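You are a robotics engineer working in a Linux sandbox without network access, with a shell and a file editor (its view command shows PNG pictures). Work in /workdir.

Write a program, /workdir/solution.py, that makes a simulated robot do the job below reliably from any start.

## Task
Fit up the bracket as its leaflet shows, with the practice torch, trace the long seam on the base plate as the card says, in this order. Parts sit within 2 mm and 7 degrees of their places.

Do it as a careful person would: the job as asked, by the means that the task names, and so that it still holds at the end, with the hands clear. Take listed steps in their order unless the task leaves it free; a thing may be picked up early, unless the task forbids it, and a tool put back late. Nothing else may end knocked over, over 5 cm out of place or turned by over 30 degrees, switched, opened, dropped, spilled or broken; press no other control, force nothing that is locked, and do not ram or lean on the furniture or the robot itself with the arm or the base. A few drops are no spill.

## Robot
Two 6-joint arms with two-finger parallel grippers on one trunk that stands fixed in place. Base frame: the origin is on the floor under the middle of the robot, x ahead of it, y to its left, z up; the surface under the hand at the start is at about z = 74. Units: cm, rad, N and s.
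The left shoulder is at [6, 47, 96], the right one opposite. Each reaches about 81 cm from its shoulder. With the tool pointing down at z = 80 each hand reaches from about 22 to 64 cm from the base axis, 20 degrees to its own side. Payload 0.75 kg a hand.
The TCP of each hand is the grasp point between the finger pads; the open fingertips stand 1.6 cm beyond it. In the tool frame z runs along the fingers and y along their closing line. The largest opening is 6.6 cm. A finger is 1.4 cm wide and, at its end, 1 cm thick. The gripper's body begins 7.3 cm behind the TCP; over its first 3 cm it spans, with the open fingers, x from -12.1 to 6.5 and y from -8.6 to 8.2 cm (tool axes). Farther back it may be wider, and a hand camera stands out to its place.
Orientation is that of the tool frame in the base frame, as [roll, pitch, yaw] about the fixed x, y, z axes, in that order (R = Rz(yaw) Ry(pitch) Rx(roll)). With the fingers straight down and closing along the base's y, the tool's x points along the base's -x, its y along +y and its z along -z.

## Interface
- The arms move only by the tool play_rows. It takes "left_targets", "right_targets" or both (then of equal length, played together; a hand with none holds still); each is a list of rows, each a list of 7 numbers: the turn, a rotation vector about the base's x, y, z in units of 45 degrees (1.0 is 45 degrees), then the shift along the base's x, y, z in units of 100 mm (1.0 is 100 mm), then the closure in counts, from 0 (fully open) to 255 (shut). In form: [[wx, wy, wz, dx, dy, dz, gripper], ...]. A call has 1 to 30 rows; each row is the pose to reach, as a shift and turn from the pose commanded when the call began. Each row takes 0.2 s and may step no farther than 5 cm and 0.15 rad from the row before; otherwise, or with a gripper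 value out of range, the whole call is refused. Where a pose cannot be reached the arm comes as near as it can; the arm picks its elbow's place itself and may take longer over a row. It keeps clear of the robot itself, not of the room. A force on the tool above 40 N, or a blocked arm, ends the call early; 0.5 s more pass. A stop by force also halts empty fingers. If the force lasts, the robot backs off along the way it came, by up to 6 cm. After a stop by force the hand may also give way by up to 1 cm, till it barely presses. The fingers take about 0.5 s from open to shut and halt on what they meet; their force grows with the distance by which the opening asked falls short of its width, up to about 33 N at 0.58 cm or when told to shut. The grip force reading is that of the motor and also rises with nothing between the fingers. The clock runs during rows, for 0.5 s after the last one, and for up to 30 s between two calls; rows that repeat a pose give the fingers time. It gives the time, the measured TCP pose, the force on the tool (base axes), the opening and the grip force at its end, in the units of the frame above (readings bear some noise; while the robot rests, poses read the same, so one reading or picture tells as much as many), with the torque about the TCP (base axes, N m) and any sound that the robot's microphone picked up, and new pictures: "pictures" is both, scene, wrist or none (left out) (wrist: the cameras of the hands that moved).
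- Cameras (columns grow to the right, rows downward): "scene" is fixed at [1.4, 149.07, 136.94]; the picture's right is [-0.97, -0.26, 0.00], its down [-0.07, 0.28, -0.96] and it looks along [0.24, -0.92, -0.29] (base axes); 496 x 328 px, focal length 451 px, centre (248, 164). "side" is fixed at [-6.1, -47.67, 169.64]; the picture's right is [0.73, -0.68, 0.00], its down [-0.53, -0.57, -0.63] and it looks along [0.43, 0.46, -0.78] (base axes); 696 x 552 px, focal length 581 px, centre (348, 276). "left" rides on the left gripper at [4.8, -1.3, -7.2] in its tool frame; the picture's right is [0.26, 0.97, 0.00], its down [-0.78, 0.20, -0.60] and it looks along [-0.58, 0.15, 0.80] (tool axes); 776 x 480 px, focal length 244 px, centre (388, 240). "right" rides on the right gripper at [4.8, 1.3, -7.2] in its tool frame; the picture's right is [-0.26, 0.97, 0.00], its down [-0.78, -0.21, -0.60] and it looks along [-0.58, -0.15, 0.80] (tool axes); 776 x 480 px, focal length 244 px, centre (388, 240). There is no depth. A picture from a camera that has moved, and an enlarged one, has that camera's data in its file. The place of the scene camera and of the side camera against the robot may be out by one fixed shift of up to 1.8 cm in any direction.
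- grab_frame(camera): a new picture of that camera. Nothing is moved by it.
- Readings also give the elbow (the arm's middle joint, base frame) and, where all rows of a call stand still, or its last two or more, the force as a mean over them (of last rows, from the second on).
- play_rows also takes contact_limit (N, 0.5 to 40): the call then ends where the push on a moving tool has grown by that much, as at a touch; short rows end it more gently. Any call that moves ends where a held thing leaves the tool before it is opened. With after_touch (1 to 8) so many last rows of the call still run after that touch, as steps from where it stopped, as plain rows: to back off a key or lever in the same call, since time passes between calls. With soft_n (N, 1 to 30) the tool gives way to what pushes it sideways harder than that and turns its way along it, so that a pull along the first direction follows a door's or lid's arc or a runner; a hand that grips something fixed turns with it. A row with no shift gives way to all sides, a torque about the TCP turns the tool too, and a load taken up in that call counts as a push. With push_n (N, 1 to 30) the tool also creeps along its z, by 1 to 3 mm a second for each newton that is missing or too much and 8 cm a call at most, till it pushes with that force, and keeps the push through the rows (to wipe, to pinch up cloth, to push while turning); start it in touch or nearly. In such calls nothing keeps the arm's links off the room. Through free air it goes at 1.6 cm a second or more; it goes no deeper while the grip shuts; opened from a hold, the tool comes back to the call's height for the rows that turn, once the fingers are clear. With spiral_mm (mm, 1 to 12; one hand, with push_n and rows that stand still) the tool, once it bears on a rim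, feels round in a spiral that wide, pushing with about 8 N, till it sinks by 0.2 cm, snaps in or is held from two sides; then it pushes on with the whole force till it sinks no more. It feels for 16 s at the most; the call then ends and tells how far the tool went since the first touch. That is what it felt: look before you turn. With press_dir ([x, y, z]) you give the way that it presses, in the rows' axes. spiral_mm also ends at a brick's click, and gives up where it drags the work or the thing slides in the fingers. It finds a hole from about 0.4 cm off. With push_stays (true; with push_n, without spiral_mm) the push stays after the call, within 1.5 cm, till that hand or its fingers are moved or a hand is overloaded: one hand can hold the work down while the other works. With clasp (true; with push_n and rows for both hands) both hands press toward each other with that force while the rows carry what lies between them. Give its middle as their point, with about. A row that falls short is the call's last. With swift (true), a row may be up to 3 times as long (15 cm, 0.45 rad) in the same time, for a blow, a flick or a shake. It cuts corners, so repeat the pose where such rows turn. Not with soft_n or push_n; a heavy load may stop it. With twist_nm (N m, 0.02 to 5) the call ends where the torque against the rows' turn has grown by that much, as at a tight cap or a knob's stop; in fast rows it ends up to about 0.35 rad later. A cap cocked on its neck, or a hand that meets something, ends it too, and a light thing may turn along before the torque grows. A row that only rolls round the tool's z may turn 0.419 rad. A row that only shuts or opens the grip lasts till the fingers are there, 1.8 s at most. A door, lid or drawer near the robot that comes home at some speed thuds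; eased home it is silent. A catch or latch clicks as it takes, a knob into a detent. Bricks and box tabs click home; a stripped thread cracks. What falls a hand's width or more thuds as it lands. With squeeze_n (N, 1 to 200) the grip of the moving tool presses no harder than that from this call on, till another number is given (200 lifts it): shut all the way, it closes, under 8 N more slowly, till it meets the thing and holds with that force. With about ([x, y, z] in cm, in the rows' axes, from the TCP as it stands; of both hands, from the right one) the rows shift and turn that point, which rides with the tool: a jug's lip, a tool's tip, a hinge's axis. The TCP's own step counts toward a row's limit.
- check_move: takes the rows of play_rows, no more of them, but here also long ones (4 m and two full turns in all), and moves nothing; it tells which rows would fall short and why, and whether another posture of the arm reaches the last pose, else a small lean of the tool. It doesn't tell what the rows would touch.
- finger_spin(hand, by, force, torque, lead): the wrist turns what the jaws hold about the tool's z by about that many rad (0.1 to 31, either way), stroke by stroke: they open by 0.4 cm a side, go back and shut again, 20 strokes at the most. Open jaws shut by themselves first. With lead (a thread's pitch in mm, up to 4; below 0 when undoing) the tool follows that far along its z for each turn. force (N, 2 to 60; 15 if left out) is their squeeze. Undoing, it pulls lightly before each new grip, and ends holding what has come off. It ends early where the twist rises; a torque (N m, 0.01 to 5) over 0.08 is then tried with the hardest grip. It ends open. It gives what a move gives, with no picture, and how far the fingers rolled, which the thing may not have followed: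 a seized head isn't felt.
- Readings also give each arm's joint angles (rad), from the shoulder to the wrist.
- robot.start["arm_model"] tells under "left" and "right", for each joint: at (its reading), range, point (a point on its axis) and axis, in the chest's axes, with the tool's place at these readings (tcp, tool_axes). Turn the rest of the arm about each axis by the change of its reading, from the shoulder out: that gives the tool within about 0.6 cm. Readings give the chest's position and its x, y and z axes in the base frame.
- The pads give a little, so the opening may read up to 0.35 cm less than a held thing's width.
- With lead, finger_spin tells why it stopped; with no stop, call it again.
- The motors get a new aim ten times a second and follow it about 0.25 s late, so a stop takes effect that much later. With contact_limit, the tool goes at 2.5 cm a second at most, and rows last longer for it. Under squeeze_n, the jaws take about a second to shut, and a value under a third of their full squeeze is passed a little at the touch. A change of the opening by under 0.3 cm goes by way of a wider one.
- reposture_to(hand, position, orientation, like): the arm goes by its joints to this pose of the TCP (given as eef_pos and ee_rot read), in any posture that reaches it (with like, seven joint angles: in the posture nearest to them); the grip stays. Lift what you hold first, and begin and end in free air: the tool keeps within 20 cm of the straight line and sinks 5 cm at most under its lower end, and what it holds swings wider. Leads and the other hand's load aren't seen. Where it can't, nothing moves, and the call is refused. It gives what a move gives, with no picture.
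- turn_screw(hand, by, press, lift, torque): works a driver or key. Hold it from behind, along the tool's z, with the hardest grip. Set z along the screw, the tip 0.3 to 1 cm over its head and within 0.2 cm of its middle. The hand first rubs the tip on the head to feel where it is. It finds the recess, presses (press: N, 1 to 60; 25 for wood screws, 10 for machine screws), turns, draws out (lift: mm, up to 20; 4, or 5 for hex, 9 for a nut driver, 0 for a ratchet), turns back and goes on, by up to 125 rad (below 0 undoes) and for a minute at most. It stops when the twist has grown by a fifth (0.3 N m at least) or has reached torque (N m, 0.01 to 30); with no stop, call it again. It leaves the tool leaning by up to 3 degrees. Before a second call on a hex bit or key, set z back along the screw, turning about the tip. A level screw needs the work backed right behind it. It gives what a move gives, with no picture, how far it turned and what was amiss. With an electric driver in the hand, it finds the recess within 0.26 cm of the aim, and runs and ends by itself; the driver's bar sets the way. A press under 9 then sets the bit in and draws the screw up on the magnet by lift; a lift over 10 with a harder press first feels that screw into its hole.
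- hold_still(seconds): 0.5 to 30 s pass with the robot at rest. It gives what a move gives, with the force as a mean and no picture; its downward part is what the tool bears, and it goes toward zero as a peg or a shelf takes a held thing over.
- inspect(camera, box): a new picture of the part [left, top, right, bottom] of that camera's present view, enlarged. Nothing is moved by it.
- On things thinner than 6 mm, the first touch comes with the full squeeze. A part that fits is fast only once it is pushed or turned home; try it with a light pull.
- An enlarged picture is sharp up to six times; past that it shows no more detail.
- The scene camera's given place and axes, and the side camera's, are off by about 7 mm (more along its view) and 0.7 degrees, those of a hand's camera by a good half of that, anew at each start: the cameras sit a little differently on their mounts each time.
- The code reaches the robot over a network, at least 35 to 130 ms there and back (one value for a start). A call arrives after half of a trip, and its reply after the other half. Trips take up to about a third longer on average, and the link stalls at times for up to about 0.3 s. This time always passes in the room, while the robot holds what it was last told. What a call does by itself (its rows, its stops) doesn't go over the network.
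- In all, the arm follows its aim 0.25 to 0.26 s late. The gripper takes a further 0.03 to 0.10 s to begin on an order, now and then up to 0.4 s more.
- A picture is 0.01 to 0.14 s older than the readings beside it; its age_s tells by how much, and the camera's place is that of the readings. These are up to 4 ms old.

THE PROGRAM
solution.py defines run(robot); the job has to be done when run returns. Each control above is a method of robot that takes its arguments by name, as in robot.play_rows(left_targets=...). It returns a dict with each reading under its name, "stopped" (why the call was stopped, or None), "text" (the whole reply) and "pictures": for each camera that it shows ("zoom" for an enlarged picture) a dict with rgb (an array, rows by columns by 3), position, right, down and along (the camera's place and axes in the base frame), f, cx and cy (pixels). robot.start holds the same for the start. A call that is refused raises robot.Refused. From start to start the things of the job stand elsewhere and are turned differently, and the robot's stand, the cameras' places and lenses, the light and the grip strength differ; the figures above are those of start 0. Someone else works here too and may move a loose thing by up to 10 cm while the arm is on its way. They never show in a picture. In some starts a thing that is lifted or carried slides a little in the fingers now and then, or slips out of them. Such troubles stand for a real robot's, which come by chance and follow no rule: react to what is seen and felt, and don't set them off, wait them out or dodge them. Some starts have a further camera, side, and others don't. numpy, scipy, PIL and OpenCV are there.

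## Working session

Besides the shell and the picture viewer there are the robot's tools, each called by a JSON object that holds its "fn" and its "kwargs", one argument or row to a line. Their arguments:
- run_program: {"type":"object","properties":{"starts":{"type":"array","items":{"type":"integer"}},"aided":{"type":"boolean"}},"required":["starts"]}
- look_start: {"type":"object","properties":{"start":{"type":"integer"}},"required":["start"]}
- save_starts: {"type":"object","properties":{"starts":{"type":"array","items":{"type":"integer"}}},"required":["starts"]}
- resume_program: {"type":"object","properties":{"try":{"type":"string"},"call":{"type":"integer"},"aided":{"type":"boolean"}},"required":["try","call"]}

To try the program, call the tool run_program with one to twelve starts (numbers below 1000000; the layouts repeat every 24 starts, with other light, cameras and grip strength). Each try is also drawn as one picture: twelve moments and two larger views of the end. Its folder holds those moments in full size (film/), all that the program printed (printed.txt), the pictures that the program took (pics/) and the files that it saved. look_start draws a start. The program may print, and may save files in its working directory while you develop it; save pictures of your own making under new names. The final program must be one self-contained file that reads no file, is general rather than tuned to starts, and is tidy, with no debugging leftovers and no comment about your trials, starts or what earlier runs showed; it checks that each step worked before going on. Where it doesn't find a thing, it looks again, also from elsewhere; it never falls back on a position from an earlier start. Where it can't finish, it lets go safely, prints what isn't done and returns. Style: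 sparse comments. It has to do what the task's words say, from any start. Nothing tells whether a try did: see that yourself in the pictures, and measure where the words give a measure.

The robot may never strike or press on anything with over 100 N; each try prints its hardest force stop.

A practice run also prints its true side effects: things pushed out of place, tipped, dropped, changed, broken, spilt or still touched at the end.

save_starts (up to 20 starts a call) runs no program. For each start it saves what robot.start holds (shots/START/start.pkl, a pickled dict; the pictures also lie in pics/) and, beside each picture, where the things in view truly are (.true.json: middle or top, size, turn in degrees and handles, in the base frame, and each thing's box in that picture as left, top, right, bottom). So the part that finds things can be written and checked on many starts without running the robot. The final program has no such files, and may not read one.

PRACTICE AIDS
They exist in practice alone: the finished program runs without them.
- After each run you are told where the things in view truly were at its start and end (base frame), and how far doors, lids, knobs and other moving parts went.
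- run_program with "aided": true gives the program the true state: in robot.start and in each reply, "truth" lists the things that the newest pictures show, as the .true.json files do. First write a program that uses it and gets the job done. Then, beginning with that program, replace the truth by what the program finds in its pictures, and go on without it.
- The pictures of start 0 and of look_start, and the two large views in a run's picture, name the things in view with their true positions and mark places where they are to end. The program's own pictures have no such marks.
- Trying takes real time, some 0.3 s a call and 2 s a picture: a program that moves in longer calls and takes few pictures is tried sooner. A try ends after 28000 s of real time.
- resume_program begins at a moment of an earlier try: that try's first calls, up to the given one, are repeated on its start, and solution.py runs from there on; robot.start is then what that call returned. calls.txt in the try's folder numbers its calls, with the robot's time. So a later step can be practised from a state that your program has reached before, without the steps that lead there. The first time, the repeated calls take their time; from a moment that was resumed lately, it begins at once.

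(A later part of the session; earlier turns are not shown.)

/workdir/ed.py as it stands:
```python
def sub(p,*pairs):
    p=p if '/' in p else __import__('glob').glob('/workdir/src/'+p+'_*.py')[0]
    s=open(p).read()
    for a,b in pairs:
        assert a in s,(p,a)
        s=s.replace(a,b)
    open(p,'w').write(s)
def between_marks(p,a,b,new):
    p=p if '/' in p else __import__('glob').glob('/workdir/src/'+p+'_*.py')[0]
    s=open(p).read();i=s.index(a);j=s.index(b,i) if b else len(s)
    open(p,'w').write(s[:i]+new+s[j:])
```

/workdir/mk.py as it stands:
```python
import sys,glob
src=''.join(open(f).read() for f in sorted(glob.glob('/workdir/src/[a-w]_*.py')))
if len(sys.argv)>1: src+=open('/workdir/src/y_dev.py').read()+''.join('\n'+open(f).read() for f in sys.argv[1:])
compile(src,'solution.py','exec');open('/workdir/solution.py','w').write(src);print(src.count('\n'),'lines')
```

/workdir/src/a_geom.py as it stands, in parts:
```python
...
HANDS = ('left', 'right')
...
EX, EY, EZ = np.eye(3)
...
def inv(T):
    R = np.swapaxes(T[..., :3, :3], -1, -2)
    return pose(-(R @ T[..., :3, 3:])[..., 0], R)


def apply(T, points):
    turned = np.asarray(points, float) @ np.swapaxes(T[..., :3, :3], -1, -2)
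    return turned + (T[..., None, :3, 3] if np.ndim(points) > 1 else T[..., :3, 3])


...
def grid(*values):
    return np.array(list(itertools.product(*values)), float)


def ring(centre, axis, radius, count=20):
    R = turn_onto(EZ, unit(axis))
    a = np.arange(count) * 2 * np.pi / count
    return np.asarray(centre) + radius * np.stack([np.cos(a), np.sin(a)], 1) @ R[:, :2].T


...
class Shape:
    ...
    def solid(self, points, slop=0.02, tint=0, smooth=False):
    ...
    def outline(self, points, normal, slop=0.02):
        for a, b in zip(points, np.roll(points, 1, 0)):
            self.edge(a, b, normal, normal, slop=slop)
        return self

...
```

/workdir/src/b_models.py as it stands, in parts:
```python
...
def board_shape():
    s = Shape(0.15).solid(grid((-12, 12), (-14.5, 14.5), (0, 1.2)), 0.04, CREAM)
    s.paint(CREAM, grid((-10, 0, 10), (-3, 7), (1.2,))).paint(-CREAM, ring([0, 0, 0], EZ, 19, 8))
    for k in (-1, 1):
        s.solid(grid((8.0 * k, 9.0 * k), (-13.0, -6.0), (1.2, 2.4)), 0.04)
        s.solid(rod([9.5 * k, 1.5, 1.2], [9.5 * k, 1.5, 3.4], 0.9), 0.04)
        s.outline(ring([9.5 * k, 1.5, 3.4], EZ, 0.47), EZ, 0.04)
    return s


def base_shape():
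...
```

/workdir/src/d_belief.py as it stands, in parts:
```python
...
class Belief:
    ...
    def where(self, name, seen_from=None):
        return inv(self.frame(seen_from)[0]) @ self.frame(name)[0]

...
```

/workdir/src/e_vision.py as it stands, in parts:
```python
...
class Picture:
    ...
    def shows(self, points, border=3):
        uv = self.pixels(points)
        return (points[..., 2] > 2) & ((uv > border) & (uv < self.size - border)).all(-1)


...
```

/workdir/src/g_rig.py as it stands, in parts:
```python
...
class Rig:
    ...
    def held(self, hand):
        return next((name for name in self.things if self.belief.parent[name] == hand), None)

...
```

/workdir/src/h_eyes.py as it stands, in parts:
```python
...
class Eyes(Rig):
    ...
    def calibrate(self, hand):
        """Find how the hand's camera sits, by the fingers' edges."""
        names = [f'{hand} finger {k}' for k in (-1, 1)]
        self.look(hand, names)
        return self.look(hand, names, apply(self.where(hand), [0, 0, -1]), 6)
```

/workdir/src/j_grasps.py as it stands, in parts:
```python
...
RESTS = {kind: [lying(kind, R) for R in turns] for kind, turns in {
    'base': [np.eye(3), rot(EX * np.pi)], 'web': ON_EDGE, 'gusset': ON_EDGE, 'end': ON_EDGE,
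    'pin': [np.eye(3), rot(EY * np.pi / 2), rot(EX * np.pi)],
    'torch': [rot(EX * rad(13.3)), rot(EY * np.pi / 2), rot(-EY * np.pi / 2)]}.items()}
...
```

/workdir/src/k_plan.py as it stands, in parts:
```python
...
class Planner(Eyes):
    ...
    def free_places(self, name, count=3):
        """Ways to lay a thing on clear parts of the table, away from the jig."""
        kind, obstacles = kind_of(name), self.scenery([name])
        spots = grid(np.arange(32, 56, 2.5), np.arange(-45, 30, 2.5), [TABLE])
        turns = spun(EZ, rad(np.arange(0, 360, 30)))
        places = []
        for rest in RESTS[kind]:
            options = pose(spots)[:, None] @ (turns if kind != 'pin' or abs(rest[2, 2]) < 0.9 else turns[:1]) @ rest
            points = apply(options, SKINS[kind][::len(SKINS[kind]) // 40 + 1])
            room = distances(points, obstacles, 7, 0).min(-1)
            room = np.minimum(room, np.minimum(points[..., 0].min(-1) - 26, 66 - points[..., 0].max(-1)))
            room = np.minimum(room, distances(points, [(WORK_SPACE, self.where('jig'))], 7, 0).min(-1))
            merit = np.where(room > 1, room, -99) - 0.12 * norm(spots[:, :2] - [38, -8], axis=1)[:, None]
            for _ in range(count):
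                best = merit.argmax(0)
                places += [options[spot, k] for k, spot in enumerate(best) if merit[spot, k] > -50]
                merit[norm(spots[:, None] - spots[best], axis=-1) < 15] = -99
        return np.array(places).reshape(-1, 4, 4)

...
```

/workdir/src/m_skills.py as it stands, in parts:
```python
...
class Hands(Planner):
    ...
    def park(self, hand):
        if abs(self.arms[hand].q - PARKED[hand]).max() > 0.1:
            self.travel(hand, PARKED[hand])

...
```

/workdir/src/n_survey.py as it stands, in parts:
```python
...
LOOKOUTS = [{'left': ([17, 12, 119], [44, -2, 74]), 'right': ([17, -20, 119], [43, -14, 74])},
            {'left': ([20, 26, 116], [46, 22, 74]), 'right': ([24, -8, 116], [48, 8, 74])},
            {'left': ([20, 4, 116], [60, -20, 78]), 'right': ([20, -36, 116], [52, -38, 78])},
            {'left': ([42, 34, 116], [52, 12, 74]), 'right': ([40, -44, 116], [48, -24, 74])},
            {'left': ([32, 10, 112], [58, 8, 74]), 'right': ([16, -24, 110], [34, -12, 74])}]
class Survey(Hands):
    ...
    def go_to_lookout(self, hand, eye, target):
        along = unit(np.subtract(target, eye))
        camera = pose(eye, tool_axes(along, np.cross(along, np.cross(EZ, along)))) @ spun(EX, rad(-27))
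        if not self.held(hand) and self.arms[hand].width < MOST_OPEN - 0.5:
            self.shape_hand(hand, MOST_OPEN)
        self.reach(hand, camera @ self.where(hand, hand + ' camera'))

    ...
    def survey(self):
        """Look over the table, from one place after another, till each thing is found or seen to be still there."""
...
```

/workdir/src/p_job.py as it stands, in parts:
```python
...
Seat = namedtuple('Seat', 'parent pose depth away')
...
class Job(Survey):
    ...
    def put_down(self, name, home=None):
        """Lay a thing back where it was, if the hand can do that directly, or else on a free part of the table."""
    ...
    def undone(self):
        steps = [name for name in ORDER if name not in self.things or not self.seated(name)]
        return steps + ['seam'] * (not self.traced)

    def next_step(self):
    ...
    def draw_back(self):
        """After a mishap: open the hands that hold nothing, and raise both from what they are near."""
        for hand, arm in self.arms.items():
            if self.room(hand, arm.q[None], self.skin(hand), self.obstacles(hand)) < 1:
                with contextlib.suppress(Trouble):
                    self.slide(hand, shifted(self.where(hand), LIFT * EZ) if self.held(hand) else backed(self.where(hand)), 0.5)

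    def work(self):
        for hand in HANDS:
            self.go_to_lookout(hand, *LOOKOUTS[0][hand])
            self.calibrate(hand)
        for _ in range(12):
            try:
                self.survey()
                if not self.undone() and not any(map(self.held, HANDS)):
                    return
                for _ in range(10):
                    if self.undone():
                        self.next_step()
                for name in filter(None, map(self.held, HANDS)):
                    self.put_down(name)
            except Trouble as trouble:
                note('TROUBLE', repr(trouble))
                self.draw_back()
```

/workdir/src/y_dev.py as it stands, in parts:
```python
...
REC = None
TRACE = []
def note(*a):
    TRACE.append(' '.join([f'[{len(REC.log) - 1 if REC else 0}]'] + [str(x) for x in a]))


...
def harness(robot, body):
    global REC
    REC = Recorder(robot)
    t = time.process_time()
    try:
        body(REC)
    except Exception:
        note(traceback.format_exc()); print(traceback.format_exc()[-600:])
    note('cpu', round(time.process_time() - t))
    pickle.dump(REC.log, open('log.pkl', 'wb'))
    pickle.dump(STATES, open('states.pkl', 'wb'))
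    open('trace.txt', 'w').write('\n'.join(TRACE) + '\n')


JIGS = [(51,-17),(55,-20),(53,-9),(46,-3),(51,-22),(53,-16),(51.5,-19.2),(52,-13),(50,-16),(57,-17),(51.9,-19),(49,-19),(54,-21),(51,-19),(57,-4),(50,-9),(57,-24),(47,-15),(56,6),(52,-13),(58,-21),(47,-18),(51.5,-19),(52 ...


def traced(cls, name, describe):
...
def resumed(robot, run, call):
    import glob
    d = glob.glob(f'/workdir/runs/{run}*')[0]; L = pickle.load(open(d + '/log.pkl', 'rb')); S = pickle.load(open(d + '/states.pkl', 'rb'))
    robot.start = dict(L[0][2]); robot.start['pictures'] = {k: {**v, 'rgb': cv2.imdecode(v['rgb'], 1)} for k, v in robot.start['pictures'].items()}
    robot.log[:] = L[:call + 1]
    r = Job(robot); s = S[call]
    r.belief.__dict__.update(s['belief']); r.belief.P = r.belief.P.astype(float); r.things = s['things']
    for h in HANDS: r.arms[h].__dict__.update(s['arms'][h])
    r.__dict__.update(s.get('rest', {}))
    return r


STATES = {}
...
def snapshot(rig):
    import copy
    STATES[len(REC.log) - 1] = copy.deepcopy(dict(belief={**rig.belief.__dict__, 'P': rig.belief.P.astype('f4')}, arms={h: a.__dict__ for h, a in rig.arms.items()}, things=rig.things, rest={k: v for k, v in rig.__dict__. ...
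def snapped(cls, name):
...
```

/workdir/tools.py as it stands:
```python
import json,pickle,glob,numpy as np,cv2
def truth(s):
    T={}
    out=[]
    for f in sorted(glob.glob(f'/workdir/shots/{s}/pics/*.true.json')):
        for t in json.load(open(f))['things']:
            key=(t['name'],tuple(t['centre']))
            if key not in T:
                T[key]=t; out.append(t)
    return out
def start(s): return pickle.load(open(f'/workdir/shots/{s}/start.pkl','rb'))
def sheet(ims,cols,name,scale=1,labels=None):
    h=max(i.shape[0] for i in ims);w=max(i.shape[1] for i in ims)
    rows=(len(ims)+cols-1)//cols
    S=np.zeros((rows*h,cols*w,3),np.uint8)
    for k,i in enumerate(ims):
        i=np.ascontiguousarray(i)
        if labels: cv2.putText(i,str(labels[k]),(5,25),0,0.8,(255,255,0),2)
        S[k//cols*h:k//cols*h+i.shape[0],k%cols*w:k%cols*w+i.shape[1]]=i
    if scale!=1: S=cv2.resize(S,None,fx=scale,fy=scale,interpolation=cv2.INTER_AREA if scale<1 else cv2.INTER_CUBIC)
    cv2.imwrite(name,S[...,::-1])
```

```bash
cd /workdir; for s in 14 17 20; do echo == $s; grep -E -A4 'search (board|rest)' runs/025_start$s/trace.txt | cut -c1-190 | head -24; done
```

```text
== 14
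[20] search board [([46.0, 27.0], 0.29), ([42.0, 27.0], 0.23), ([35.0, 26.0], 0.21), ([47.0, 29.0], 0.2), ([43.0, 25.0], 0.17)]
[22] see left x1.9 board:0.69/2.73
[22] see right x3.0 board:0.38/0.00
[22] trial board [43.46 27.04 74.  ] [ 0. -0.  1.] [0.69 0.38] True
[23] see right x2.9 board:0.33/0.00
--
[24] search rest [([42.0, -27.0], 0.52), ([39.0, -28.0], 0.21), ([32.0, -28.0], 0.21), ([47.0, -28.0], 0.2), ([42.0, -32.0], 0.16)]
[26] see left x5.3 rest:0.80/0.18
[26] see right x4.0 rest:0.70/0.13
[26] trial rest [ 42.51 -27.75  73.99] [-0. -0.  1.] [0.8 0.7] True
[26] search torch [([47.0, -61.0], 0.18), ([47.0, -63.0], 0.18), ([47.0, -59.0], 0.18), ([48.0, -61.0], 0.18), ([49.0, -62.0], 0.17)]
== 17
[23] search board [([39.0, 15.0], 0.34), ([36.0, 19.0], 0.2), ([30.0, 17.0], 0.19), ([33.0, 15.0], 0.18), ([35.0, 15.0], 0.17)]
[26] see left x2.0 board:0.57/0.60
[26] see right x2.7 board:0.51/0.23
[26] see side x3.3 board:0.60/0.11
[26] trial board [38.79 15.15 73.98] [-0.  0.  1.] [0.6  0.57 0.51] True
[26] search rest [([32.0, -38.0], 0.44), ([33.0, -38.0], 0.2), ([32.0, -39.0], 0.19), ([33.0, -34.0], 0.17), ([35.0, -38.0], 0.17)]
[29] see left x5.0 rest:0.73/0.27
[29] see right x3.0 rest:0.51/0.15
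[29] see side x4.2 rest:0.73/0.35
[29] trial rest [ 32.4  -38.29  74.  ] [0. 0. 1.] [0.73 0.73 0.51] True
--
[42] search board [([38.0, 15.0], 0.37), ([36.0, 16.0], 0.23), ([48.0, 15.0], 0.19), ([41.0, 19.0], 0.18), ([52.0, 16.0], 0.16)]
[45] see left x2.1 board:0.62/0.31
[45] see right x2.3 board:0.57/0.12
[45] see side x3.3 board:0.57/0.13
[45] trial board [38.38 15.29 73.97] [-0.  0.  1.] [0.62 0.57 0.57] True
--
[51] search board [([36.0, 16.0], 0.18), ([41.0, 17.0], 0.16), ([69.0, -64.0], 0.14), ([67.0, -61.0], 0.13), ([52.0, -2.0], 0.13)]
[52] see side x3.3 board:0.55/2.91
[52] trial board [38.43 15.04 74.  ] [0. 0. 1.] [0.55] True
[52] missing ['board', 'base', 'web', 'end', 'gusset'] []
[53] travel left [ 45.12  27.65 111.36] tilt 21 q[-0.37  0.09  1.31 -0.23  1.47  1.04] 
--
[58] search board [([38.0, 15.0], 0.28), ([52.0, 16.0], 0.19), ([37.0, 16.0], 0.18), ([32.0, 15.0], 0.17), ([38.0, 15.0], 0.16)]
== 20
[20] search board [([46.0, 6.0], 0.41), ([56.0, 5.0], 0.23), ([46.0, 7.0], 0.22), ([49.0, 5.0], 0.2), ([50.0, 10.0], 0.19)]
[22] see left x2.4 board:0.59/0.34
[22] see right x2.9 board:0.46/0.00
[22] trial board [46.54  5.89 74.  ] [ 0. -0.  1.] [0.59 0.46] True
[22] search rest [([43.0, -48.0], 0.28), ([46.0, -48.0], 0.15), ([43.0, -49.0], 0.15), ([21.0, 3.0], 0.15), ([46.0, -56.0], 0.14)]
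[24] see left x6.0 
[24] see right x3.5 rest:0.65/0.33
[24] trial rest [ 42.73 -47.98  74.  ] [-0. -0.  1.] [0.65] True
[24] search torch [([52.0, -26.0], 0.25), ([54.0, -28.0], 0.19), ([50.0, -27.0], 0.16), ([56.0, -29.0], 0.13), ([52.0, -28.0], 0.12)]
```

```bash
cd /workdir; python3 - <<'E'
from tools import *
fs=[]
for s,lo,hi in((14,21,22),(17,24,26),(20,21,24)):
    fs+=[f for f in sorted(glob.glob(f'runs/025_start{s}/o*.jpg')) if lo<=int(f.split('/')[-1][1:5])<=hi]
print(fs)
sheet([cv2.imread(f)[...,::-1] for f in fs],3,'/tmp/a.png',0.8)
E
sed -n 1,40p runs/025_start14/trace.txt | cut -c1-170
```

```text
['runs/025_start14/o0022_left.jpg', 'runs/025_start14/o0022_right.jpg', 'runs/025_start17/o0026_left.jpg', 'runs/025_start17/o0026_right.jpg', 'runs/025_start17/o0026_side.jpg', 'runs/025_start20/o0022_left.jpg', 'runs/025_start20/o0022_right.jpg', 'runs/025_start20/o0024_left.jpg', 'runs/025_start20/o0024_right.jpg']
[3] travel left [ 23.82   8.57 114.67] tilt 25 q[-1.28  0.03  1.31  0.3   1.5  -0.52] 
[4] see left x1.0 left finger -1:0.94/0.50 left finger 1:0.95/0.49
[5] see left x2.6 left finger -1:0.96/0.01 left finger 1:0.95/0.01
[7] travel right [ 24.2  -18.43 114.12] tilt 21 q[ 1.18 -0.2   1.57 -0.3   1.56  0.67] 
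[8] see right x1.0 right finger -1:0.90/0.97 right finger 1:0.97/0.98
[9] see right x2.9 right finger -1:0.91/0.02 right finger 1:0.98/0.02
[10] travel left [ 23.95   8.77 114.7 ] tilt 25 q[-1.27  0.03  1.31  0.3   1.5  -0.51] 
[11] travel right [ 24.96 -18.13 113.58] tilt 21 q[ 1.16 -0.18  1.56 -0.3   1.54  0.65] 
[13] search jig [([59.0, -4.0], 0.64), ([59.0, -10.0], 0.45), ([59.0, -0.0], 0.28), ([61.0, -4.0], 0.27), ([60.0, -4.0], 0.26)]
[16] see right x3.6 jig:0.86/1.32
[16] see left x3.5 jig:0.87/2.61
[16] see scene x4.0 jig:0.76/0.57
[16] trial jig [56.83 -3.42 74.  ] [-0.  0.  1.] [0.87 0.86 0.76] True
[16] see left x1.0 jig:0.77/0.00
[16] see right x1.0 jig:0.78/0.00
[16] search card [([82.0, -29.0], 0.32), ([80.0, 12.0], 0.18), ([78.0, -18.0], 0.17), ([84.0, -41.0], 0.16), ([78.0, -32.0], 0.15)]
[18] see left x4.1 card:0.84/1.16
[18] see right x3.5 card:0.97/0.55
[18] trial card [ 80.68 -27.86  74.  ] [ 0. -0.  1.] [0.97 0.84] True
[18] search leaflet [([80.0, 18.0], 0.46), ([78.0, -3.0], 0.29), ([80.0, 8.0], 0.29), ([81.0, 29.0], 0.24), ([87.0, -62.0], 0.2)]
[20] see left x2.6 leaflet:0.84/1.01
[20] see right x3.1 leaflet:0.85/0.20
[20] trial leaflet [79.38 17.74 74.01] [-0. -0.  1.] [0.85 0.84] True
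[20] search board [([46.0, 27.0], 0.29), ([42.0, 27.0], 0.23), ([35.0, 26.0], 0.21), ([47.0, 29.0], 0.2), ([43.0, 25.0], 0.17)]
[22] see left x1.9 board:0.69/2.73
[22] see right x3.0 board:0.38/0.00
[22] trial board [43.46 27.04 74.  ] [ 0. -0.  1.] [0.69 0.38] True
[23] see right x2.9 board:0.33/0.00
[23] trial board [42.01 26.92 74.  ] [0. 0. 1.] [0.33] True
[24] see right x2.5 board:0.24/0.00
[24] trial board [35.03 26.17 74.  ] [0. 0. 1.] [0.24] True
[24] search rest [([42.0, -27.0], 0.52), ([39.0, -28.0], 0.21), ([32.0, -28.0], 0.21), ([47.0, -28.0], 0.2), ([42.0, -32.0], 0.16)]
[26] see left x5.3 rest:0.80/0.18
[26] see right x4.0 rest:0.70/0.13
[26] trial rest [ 42.51 -27.75  73.99] [-0. -0.  1.] [0.8 0.7] True
[26] search torch [([47.0, -61.0], 0.18), ([47.0, -63.0], 0.18), ([47.0, -59.0], 0.18), ([48.0, -61.0], 0.18), ([49.0, -62.0], 0.17)]
[27] fine [0.08 0.08 0.08 0.08 0.08 0.08]
[27] see left x4.4 
[27] trial torch [ 46.83 -64.24  76.74] [ 1.   -0.04 -0.05] [] False
[27] see left x4.4 
```

View /tmp/a.png

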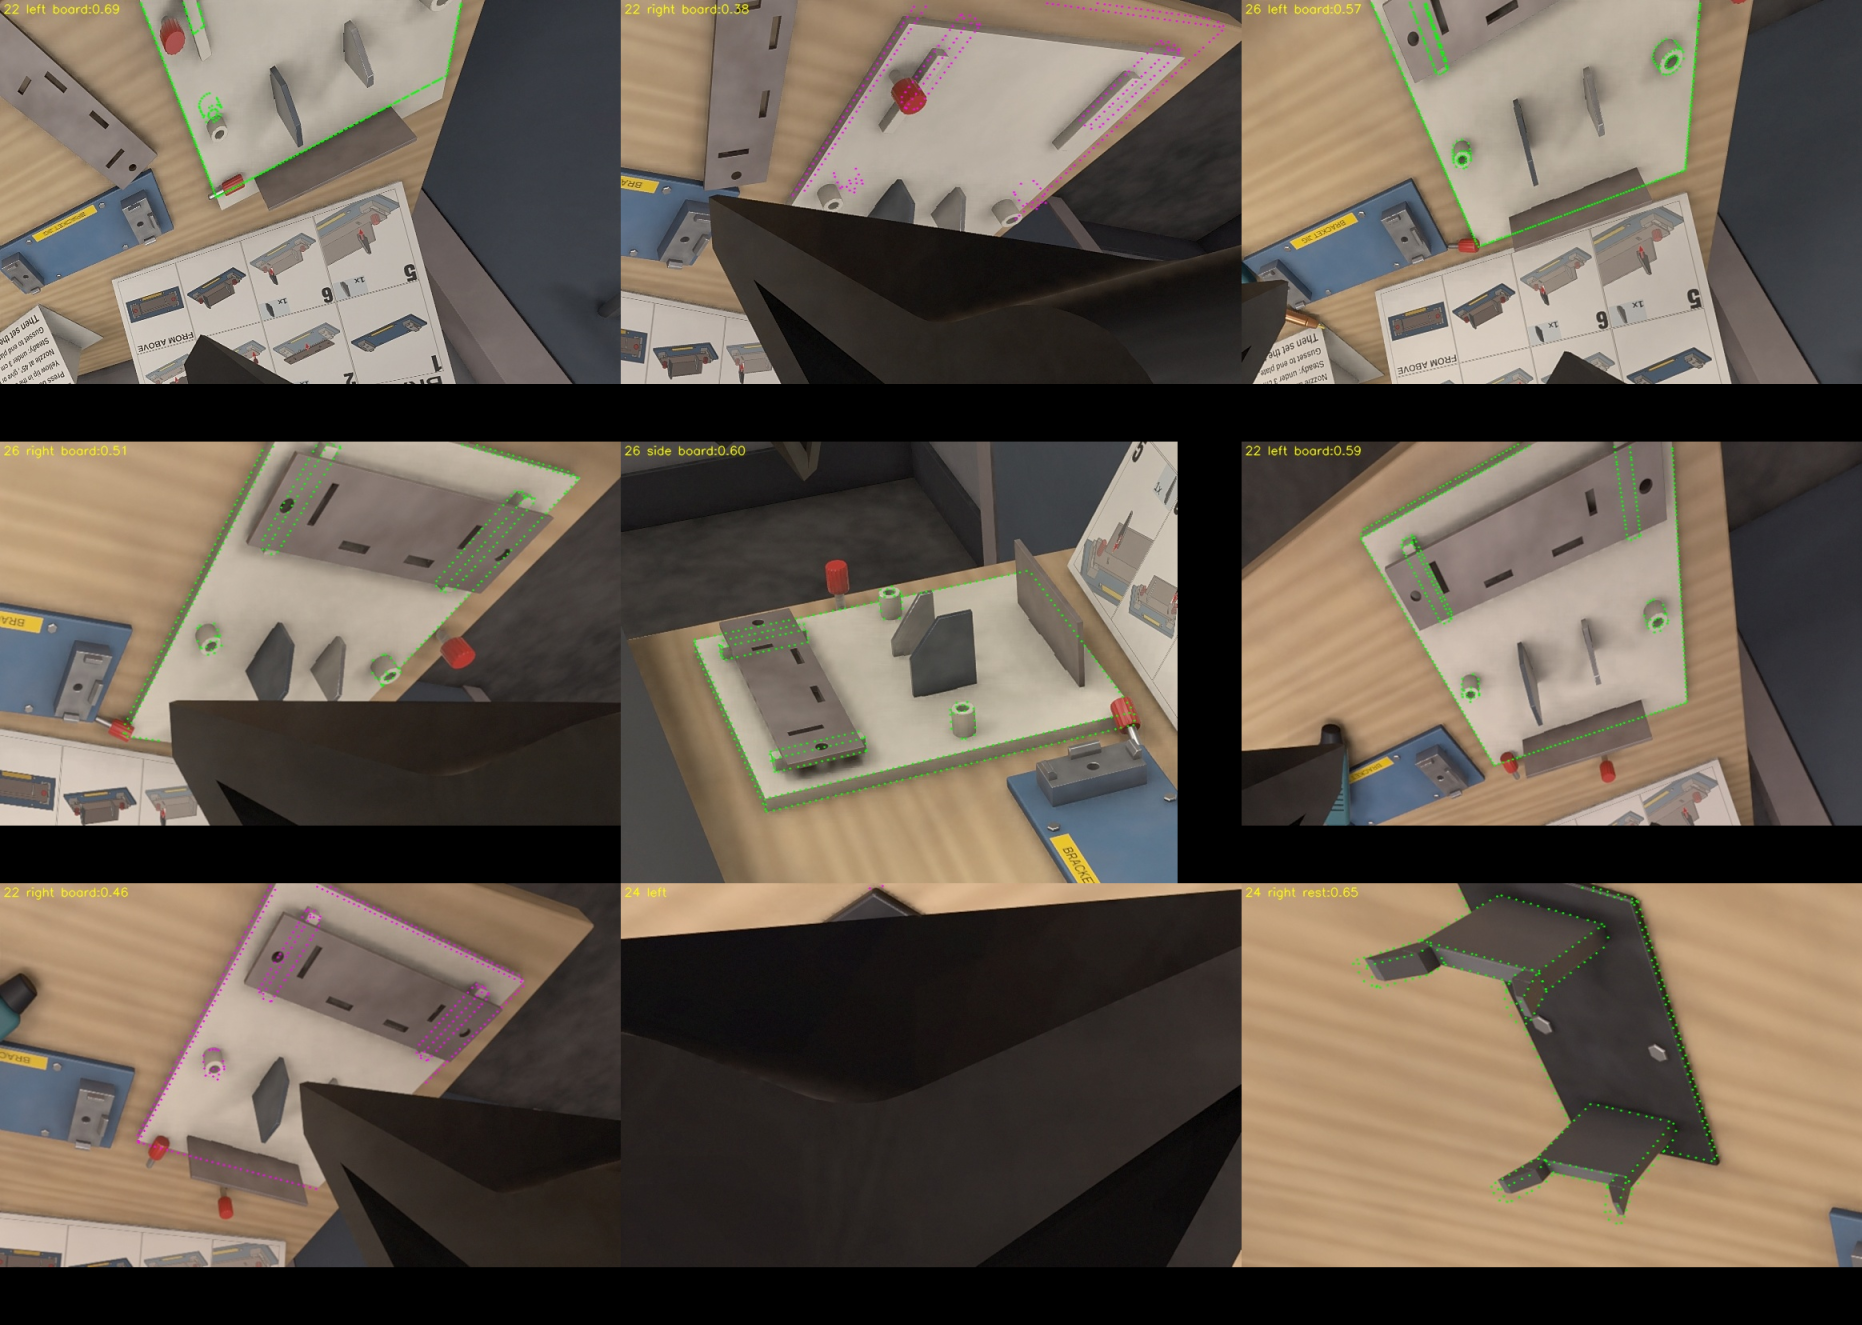

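```bash
cd /workdir; python3 - <<'E'
from ed import *
sub('b',("        s.solid(grid((8.0 * k, 9.0 * k), (-13.0, -6.0), (1.2, 2.4)), 0.04)\n","        s.solid(grid((8.0 * k, 9.0 * k), (-13.0, -6.0), (1.2, 2.4)), None)\n"),
("""        s.outline(ring([9.5 * k, 1.5, 3.4], EZ, 0.47), EZ, 0.04)
    return s""","""        s.outline(ring([9.5 * k, 1.5, 3.4], EZ, 0.47), EZ, 0.04)
    behind_web = (s.marks[:, 1] > 14) & (abs(s.marks[:, 0]) < 8)
    s.marks = s.marks[~behind_web]
    return s"""))
sub('k',("""            room = np.minimum(room, np.minimum(points[..., 0].min(-1) - 26, 66 - points[..., 0].max(-1)))
""","""            room = np.minimum(room, np.minimum(points[..., :2] - [26, -56], [66, left_end] - points[..., :2]).min((-1, -2)))
"""),
("""        places = []
        for rest in RESTS[kind]:""","""        places, left_end = [], self.where('board' if 'board' in self.things else 'jig')[1, 3] + 12
        for rest in RESTS[kind]:"""))
between_marks('p',"    def work(self):",None,'''    def work(self):
        for hand in HANDS:
            self.go_to_lookout(hand, *LOOKOUTS[0][hand])
            self.calibrate(hand)
        for _ in range(12):
            try:
                self.survey()
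                if not self.undone() and not any(map(self.held, HANDS)):
                    return
                for _ in range(10):
                    if self.undone():
                        self.next_step()
                for name in filter(None, map(self.held, HANDS)):
                    self.put_down(name)
            except Trouble as trouble:
                note('TROUBLE', repr(trouble))
                self.draw_back()

    def leave(self):
        """Lay down what the hands still hold, and take them away."""
        for hand in HANDS:
            with contextlib.suppress(Trouble):
                if self.held(hand):
                    self.put_down(self.held(hand))
                self.park(hand)


def run(robot):
    job = Job(robot)
    try:
        job.work()
    except (Trouble, robot.Refused) as trouble:
        print('Stopped:', trouble)
    job.leave()
    if job.undone():
        print('Not done:', ', '.join(job.undone()))
''')
E
cat > ex/e7.py <<'E'
_init=Job.__init__
def init(self,robot):
    _init(self,robot)
    if robot.start['left_eef_pos'][1]>40: self.lenses.pop('side',0)
Job.__init__=init
_run=run
def run(robot): harness(robot,_run)
E
python3 mk.py ex/e7.py
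```

```text
2244 lines
```

{"fn": "run_program", "kwargs": {
  "starts": [22,6,10,7,12,3]
}}

```text
start 22: the program crashed; ended at 907 s after 456 calls; force stops 0; side effects: none; picture: runs/026_start22/film.png
truly, at the start (base frame, cm): base plate middle [32.3, 12.1, 76.7], turned -96.0 degrees; web plate middle [53.6, 9.8, 77.9], turned -96.0 degrees; small gusset middle [43.6, 14.1, 77.5], turned -6.0 degrees; end plate middle [43.3, 7.7, 78.2], turned -6.0 degrees; red lock pin middle [47.9, 3.8, 77.4], turned 18.0 degrees; red lock pin middle [62.3, 17.7, 76.2], turned -176.0 degrees; practice torch middle [36.4, -21.9, 75.5], turned 152.0 degrees; cream parts board middle [41.7, 11.0, 75.7], turned -96.0 degrees; torch run card middle [70.7, -40.8, 87.3], turned -90.0 degrees
truly, at the end (base frame, cm): base plate middle [51.7, -18.9, 77.1], turned -90.0 degrees; web plate middle [53.3, -18.5, 80.1], turned -90.0 degrees; small gusset middle [51.1, -13.1, 79.7], turned 0.0 degrees; end plate middle [51.7, -26.1, 80.4], turned 0.0 degrees; red lock pin middle [51.6, -28.7, 77.6], turned 29.0 degrees; red lock pin middle [51.6, -9.3, 77.6], turned -174.0 degrees; practice torch middle [36.4, -22.0, 75.5], turned 152.0 degrees
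truly, parts that move: teal mailer left inner wall turns from 90 (shut) to 0 (open) degrees: -0 at the start, -0 to -0 on the way, -0 at the end; teal mailer left back ear turns from 90 (shut) to 0 (open) degrees: 0 at the start, 0 to 0 on the way, 0 at the end; teal mailer left wall top turns from 90 (shut) to 0 (open) degrees: -0 at the start, -0 to -0 on the way, -0 at the end
Traceback (most recent call last):
  File "solution.py", line 2244, in run
    def run(robot): harness(robot,_run)
                    ~~~~~~~^^^^^^^^^^^^
  File "solution.py", line 2180, in harness
    pickle.dump(STATES, open('states.pkl', 'wb'))
    ~~~~~~~~~~~^^^^^^^^^^^^^^^^^^^^^^^^^^^^^^^^^^
_pickle.PicklingError: Can't pickle <class '<run_path>.Seat'>: import of module '<run_path>' failed

start 6: the program crashed; ended at 1237 s after 820 calls; force stops 0; side effects: none; picture: runs/026_start6/film.png
truly, at the start (base frame, cm): base plate middle [37.0, 12.3, 76.7], turned -99.0 degrees; web plate middle [58.3, 9.0, 77.9], turned -99.0 degrees; small gusset middle [48.4, 13.8, 77.5], turned -9.0 degrees; end plate middle [47.9, 7.4, 78.2], turned -9.0 degrees; red lock pin middle [51.8, -0.1, 77.4], turned 81.0 degrees; red lock pin middle [38.8, -10.8, 76.2], turned -171.0 degrees; practice torch middle [34.1, -26.2, 75.5], turned 138.0 degrees; cream parts board middle [46.4, 10.8, 75.7], turned -99.0 degrees
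truly, at the end (base frame, cm): base plate middle [51.7, -18.9, 77.1], turned -90.0 degrees; web plate middle [58.3, 9.0, 77.9], turned -99.0 degrees; small gusset middle [48.4, 13.8, 77.5], turned -9.0 degrees; end plate middle [47.9, 7.4, 78.2], turned -9.0 degrees; red lock pin middle [51.6, -28.7, 77.6], turned 96.0 degrees; red lock pin middle [51.6, -9.3, 77.6], turned 172.0 degrees; practice torch middle [34.1, -26.2, 75.5], turned 138.0 degrees; torch run card middle [64.9, -49.7, 87.3], turned -106.0 degrees
truly, parts that move: teal mailer left inner wall turns from 90 (shut) to 0 (open) degrees: -0 at the start, -0 to -0 on the way, -0 at the end; teal mailer left back ear turns from 90 (shut) to 0 (open) degrees: 0 at the start, 0 to 0 on the way, 0 at the end
Not done: web, gusset, end, seam
Traceback (most recent call last):
  File "solution.py", line 2244, in run
    def run(robot): harness(robot,_run)
                    ~~~~~~~^^^^^^^^^^^^
  File "solution.py", line 2180, in harness
    pickle.dump(STATES, open('states.pkl', 'wb'))
    ~~~~~~~~~~~^^^^^^^^^^^^^^^^^^^^^^^^^^^^^^^^^^
_pickle.PicklingError: Can't pickle <class '<run_path>.Seat'>: import of module '<run_path>' failed

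start 10: the program crashed; ended at 982 s after 487 calls; force stops 0; side effects: none; picture: runs/026_start10/film.png
truly, at the start (base frame, cm): base plate middle [34.0, 10.2, 76.7], turned -93.0 degrees; web plate middle [55.4, 9.0, 77.9], turned -93.0 degrees; small gusset middle [45.2, 12.8, 77.5], turned -3.0 degrees; end plate middle [45.3, 6.4, 78.2], turned -3.0 degrees; red lock pin middle [52.0, 25.9, 76.2], turned -128.0 degrees; red lock pin middle [36.3, -10.1, 76.2], turned 58.0 degrees; practice torch middle [36.1, -28.3, 75.5], turned -41.0 degrees; cream parts board middle [43.4, 9.7, 75.7], turned -93.0 degrees
truly, at the end (base frame, cm): base plate middle [51.7, -19.0, 77.1], turned -90.0 degrees; web plate middle [53.3, -18.5, 80.1], turned -90.0 degrees; small gusset middle [51.1, -13.1, 79.7], turned 0.0 degrees; end plate middle [51.7, -26.1, 80.4], turned 0.0 degrees; red lock pin middle [51.6, -9.3, 77.6], turned -106.0 degrees; red lock pin middle [51.6, -28.7, 77.6], turned 12.0 degrees; practice torch middle [36.2, -28.2, 75.5], turned -41.0 degrees
truly, parts that move: teal mailer left inner wall turns from 90 (shut) to 0 (open) degrees: -0 at the start, -0 to -0 on the way, -0 at the end; teal mailer left outer wall turns from 90 (shut) to 0 (open) degrees: -0 at the start, -0 to -0 on the way, -0 at the end; teal mailer left wall top turns from 90 (shut) to 0 (open) degrees: -0 at the start, -0 to -0 on the way, -0 at the end
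Traceback (most recent call last):
  File "solution.py", line 2244, in run
    def run(robot): harness(robot,_run)
                    ~~~~~~~^^^^^^^^^^^^
  File "solution.py", line 2180, in harness
    pickle.dump(STATES, open('states.pkl', 'wb'))
    ~~~~~~~~~~~^^^^^^^^^^^^^^^^^^^^^^^^^^^^^^^^^^
_pickle.PicklingError: Can't pickle <class '<run_path>.Seat'>: import of module '<run_path>' failed

start 7: the program crashed; ended at 1157 s after 581 calls; force stops 0; side effects: none; picture: runs/026_start7/film.png
truly, at the start (base frame, cm): base plate middle [33.1, 16.7, 76.7], turned -96.0 degrees; web plate middle [54.5, 14.6, 77.9], turned -96.0 degrees; small gusset middle [44.4, 18.8, 77.5], turned -6.0 degrees; end plate middle [44.2, 12.4, 78.2], turned -6.0 degrees; red lock pin middle [63.6, 15.2, 76.2], turned -144.0 degrees; red lock pin middle [55.1, 25.7, 77.4], turned 143.0 degrees; practice torch middle [35.9, -12.3, 75.5], turned 147.0 degrees; cream parts board middle [42.5, 15.8, 75.7], turned -96.0 degrees
truly, at the end (base frame, cm): base plate middle [51.6, -14.0, 77.1], turned -90.0 degrees; web plate middle [53.2, -13.6, 80.1], turned -90.0 degrees; small gusset middle [51.0, -8.2, 79.7], turned 0.0 degrees; end plate middle [51.6, -21.1, 80.4], turned -1.0 degrees; red lock pin middle [51.6, -23.7, 77.6], turned -100.0 degrees; red lock pin middle [51.6, -4.3, 77.6], turned 169.0 degrees; practice torch middle [35.9, -12.3, 75.5], turned 147.0 degrees; teal mailer left inner wall middle [38.6, -63.4, 74.1], turned to -0.0 degrees (shut 90.0, open 0.0); cream parts board middle [42.5, 15.8, 75.7], turned -96.0 degrees
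truly, parts that move: teal mailer left inner wall turns from 90 (shut) to 0 (open) degrees: -0 at the start, -0 to -0 on the way, -0 at the end; teal mailer left wall top turns from 90 (shut) to 0 (open) degrees: -0 at the start, -0 to -0 on the way, -0 at the end
Traceback (most recent call last):
  File "solution.py", line 2244, in run
    def run(robot): harness(robot,_run)
                    ~~~~~~~^^^^^^^^^^^^
  File "solution.py", line 2180, in harness
    pickle.dump(STATES, open('states.pkl', 'wb'))
    ~~~~~~~~~~~^^^^^^^^^^^^^^^^^^^^^^^^^^^^^^^^^^
_pickle.PicklingError: Can't pickle <class '<run_path>.Seat'>: import of module '<run_path>' failed

start 12: the program crashed; ended at 1114 s after 806 calls; force stops 0; side effects: none; picture: runs/026_start12/film.png
truly, at the start (base frame, cm): base plate middle [31.2, 8.8, 76.7], turned -90.0 degrees; web plate middle [52.7, 8.8, 77.9], turned -90.0 degrees; small gusset middle [42.2, 12.0, 77.5], turned 0.0 degrees; end plate middle [42.7, 5.6, 78.2], turned 0.0 degrees; red lock pin middle [47.8, 2.9, 77.4], turned 5.0 degrees; red lock pin middle [34.1, -26.1, 76.2], turned 60.0 degrees; practice torch middle [58.6, -23.8, 76.1], turned -152.0 degrees; cream parts board middle [40.7, 8.8, 75.7], turned -90.0 degrees
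truly, at the end (base frame, cm): base plate middle [51.6, -19.0, 77.1], turned -90.0 degrees; web plate middle [53.2, -18.6, 80.1], turned -90.0 degrees; small gusset middle [42.2, 12.0, 77.5], turned 0.0 degrees; end plate middle [42.7, 5.6, 78.2], turned 0.0 degrees; red lock pin middle [51.6, -9.3, 77.6], turned 3.0 degrees; red lock pin middle [51.6, -28.7, 77.6], turned -162.0 degrees; practice torch middle [39.1, -20.4, 75.5], turned 0.0 degrees
truly, parts that move: teal mailer left inner wall turns from 90 (shut) to 0 (open) degrees: -0 at the start, -0 to -0 on the way, -0 at the end
Not done: gusset, end, seam
Traceback (most recent call last):
  File "solution.py", line 2244, in run
    def run(robot): harness(robot,_run)
                    ~~~~~~~^^^^^^^^^^^^
  File "solution.py", line 2180, in harness
    pickle.dump(STATES, open('states.pkl', 'wb'))
    ~~~~~~~~~~~^^^^^^^^^^^^^^^^^^^^^^^^^^^^^^^^^^
_pickle.PicklingError: Can't pickle <class '<run_path>.Seat'>: import of module '<run_path>' failed

start 3: the program crashed; ended at 872 s after 616 calls; force stops 0; side effects: none; picture: runs/026_start3/film.png
truly, at the start (base frame, cm): base plate middle [35.7, 23.4, 76.7], turned -81.0 degrees; web plate middle [56.9, 26.7, 77.9], turned -81.0 degrees; small gusset middle [46.1, 28.2, 77.5], turned 9.0 degrees; end plate middle [47.5, 22.0, 78.2], turned 9.0 degrees; red lock pin middle [56.0, 15.4, 77.4], turned -164.0 degrees; red lock pin middle [27.4, -0.6, 76.2], turned -39.0 degrees; practice torch middle [42.5, -39.1, 75.5], turned -165.0 degrees; torch run card middle [69.3, -27.1, 87.3], turned -73.0 degrees; teal mailer left inner wall middle [33.6, -53.4, 74.1], turned to -0.0 degrees (shut 90.0, open 0.0); teal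 mailer left wall top middle [33.6, -56.5, 74.1], turned to -0.0 degrees (shut 90.0, open 0.0)
truly, at the end (base frame, cm): base plate middle [46.6, -4.0, 77.1], turned -90.0 degrees; web plate middle [48.2, -3.6, 80.1], turned -90.0 degrees; small gusset middle [46.1, 1.8, 79.7], turned 0.0 degrees; end plate middle [46.6, -11.1, 80.4], turned 0.0 degrees; red lock pin middle [46.6, 5.7, 77.6], turned 141.0 degrees; red lock pin middle [46.6, -13.7, 77.6], turned 40.0 degrees; practice torch middle [42.5, -39.1, 75.5], turned -165.0 degrees; teal mailer left inner wall middle [33.6, -53.4, 74.1], turned to -0.0 degrees (shut 90.0, open 0.0); teal mailer left wall top middle [33.6, -56.5, 74.1], turned to -0.0 degrees (shut 90.0, open 0.0); cream parts board middle [45.1, 24.8, 75.7], turned -81.0 degrees; teal mailer left outer wall middle [33.6, -59.7, 74.1], turned to -0.0 degrees (shut 90.0, open 0.0); teal mailer left back ear middle [41.5, -60.8, 74.1], turned to 0.0 degrees (shut 90.0, open 0.0); teal mailer left front ear middle [25.7, -60.8, 74.1], turned to -0.0 degrees (shut 90.0, open 0.0); teal mailer left lid wing middle [49.6, -61.7, 74.1], turned to 0.0 degrees (shut 90.0, open 0.0)
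truly, parts that move: teal mailer left inner wall turns from 90 (shut) to 0 (open) degrees: -0 at the start, -0 to -0 on the way, -0 at the end; teal mailer left wall top turns from 90 (shut) to 0 (open) degrees: -0 at the start, -0 to -0 on the way, -0 at the end; teal mailer left outer wall turns from 90 (shut) to 0 (open) degrees: -0 at the start, -0 to -0 on the way, -0 at the end; teal mailer left back ear turns from 90 (shut) to 0 (open) degrees: 0 at the start, 0 to 0 on the way, 0 at the end; teal mailer left front ear turns from 90 (shut) to 0 (open) degrees: -0 at the start, -0 to -0 on the way, -0 at the end; teal mailer left lid wing turns from 90 (shut) to 0 (open) degrees: 0 at the start, 0 to 0 on the way, 0 at the end
Not done: seam
Traceback (most recent call last):
  File "solution.py", line 2244, in run
    def run(robot): harness(robot,_run)
                    ~~~~~~~^^^^^^^^^^^^
  File "solution.py", line 2180, in harness
    pickle.dump(STATES, open('states.pkl', 'wb'))
    ~~~~~~~~~~~^^^^^^^^^^^^^^^^^^^^^^^^^^^^^^^^^^
_pickle.PicklingError: Can't pickle <class '<run_path>.Seat'>: import of module '<run_path>' failed
```

```bash
cd /workdir; python3 - <<'E'
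from ed import *
sub('y',("""    pickle.dump(REC.log, open('log.pkl', 'wb'))
    pickle.dump(STATES, open('states.pkl', 'wb'))
    open('trace.txt', 'w').write('\\n'.join(TRACE) + '\\n')
""","""    open('trace.txt', 'w').write('\\n'.join(TRACE) + '\\n')
    pickle.dump(REC.log, open('log.pkl', 'wb'))
    pickle.dump(STATES, open('states.pkl', 'wb'))
"""),
("rest={k: v for k, v in rig.__dict__.items() if k not in (","rest={k: {n: tuple(s) for n, s in v.items()} if k == 'placed' else v for k, v in rig.__dict__.items() if k not in ("),
("""    r.__dict__.update(s.get('rest', {}))
""","""    r.__dict__.update(s.get('rest', {}))
    r.placed = {n: Seat(*v) for n, v in r.placed.items()}
"""),
("glob.glob(f'/workdir/runs/{run}*')[0]","glob.glob(f'/workdir/runs/{run}')[0]"),
("print(traceback.format_exc()[-600:])","print(traceback.format_exc()[-150:])"))
sub('/workdir/dv.py',("    r.log=L\n","    r.__dict__.update(s.get('rest',{}));r.placed={n:Seat(*v) for n,v in r.placed.items()}\n    r.log=L\n"))
E
python3 mk.py ex/e7.py; ls runs/026_start22/film; du -sh runs; df -h /workdir | tail -1
```

```text
2245 lines
00_0s.png
01_21s.png
02_70s.png
03_96s.png
04_142s.png
05_208s.png
06_291s.png
07_365s.png
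08_508s.png
09_632s.png
10_824s.png
11_907s.png
3.1G	runs
/dev/vda        252G  4.8G   77G   6% /
```

View /workdir/runs/026_start22/film.png

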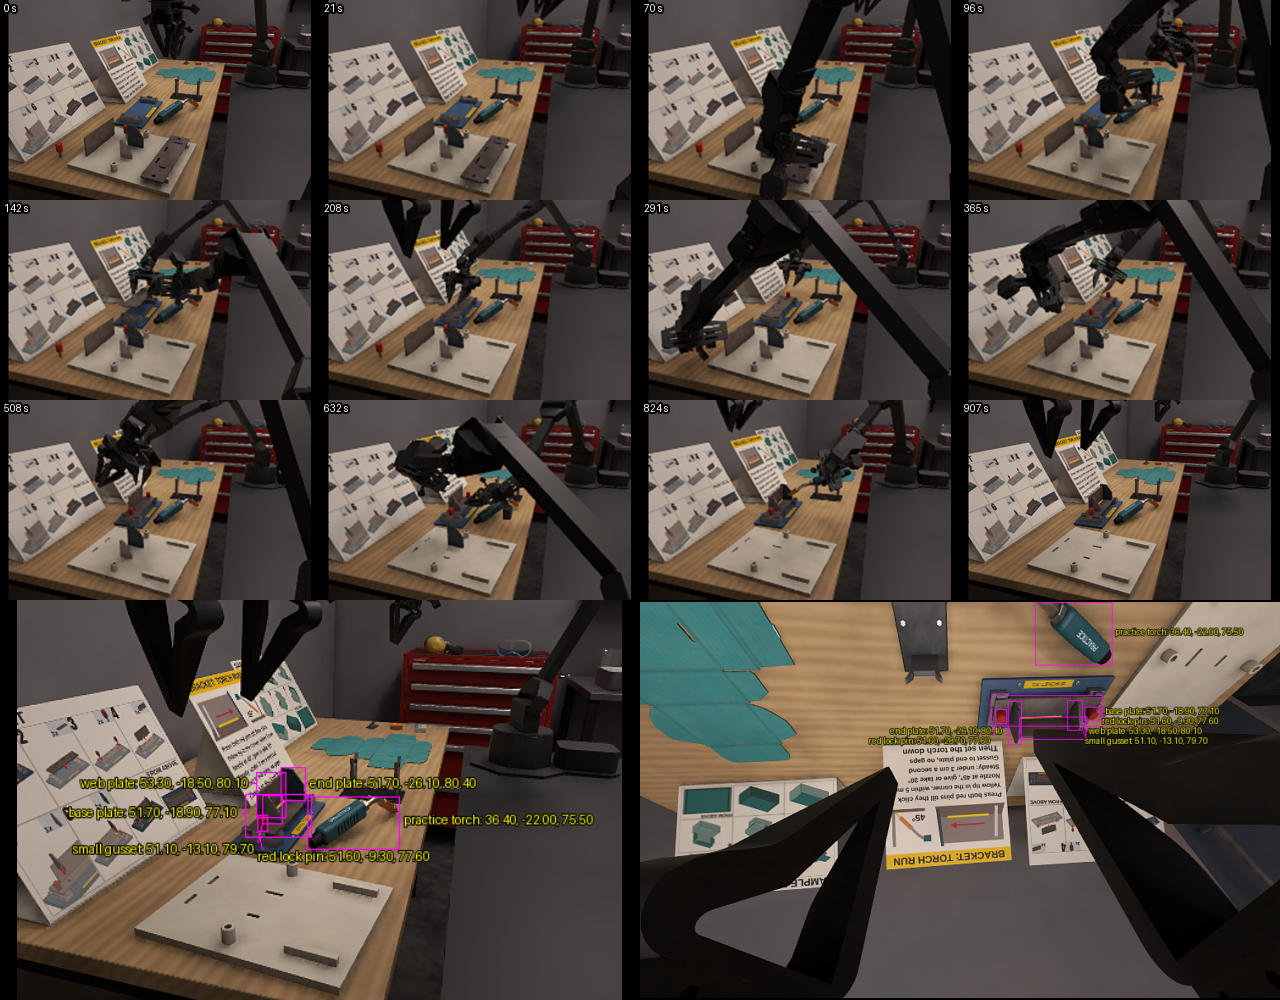

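```bash
cd /workdir; python3 - <<'E'
from dv import *
import pickle
L=pickle.load(open('runs/026_start22/log.pkl','rb'))
ims=[];lab=[]
for i in range(len(L)-1,len(L)-60,-1):
    n,kw,rep=L[i]
    if n=='inspect':
        v=list(rep['pictures'].values())[0]
        im=cv2.imdecode(v['rgb'],1)
        P=Picture(kw['camera'],{**v,'rgb':im})
        loc=apply(inv(P.given),[53,-19.5,77.5])
        if P.shows(loc,150) and P.f>900: ims.append(im);lab.append(f"{i} {kw['camera']}")
print(lab)
sheet(ims[:4],2,'/tmp/a.png',1,lab[:4])
E
```

```text
['449 left', '444 right', '443 left', '442 side', '441 right', '440 left', '439 side', '438 right', '437 left', '436 side', '434 left']
```

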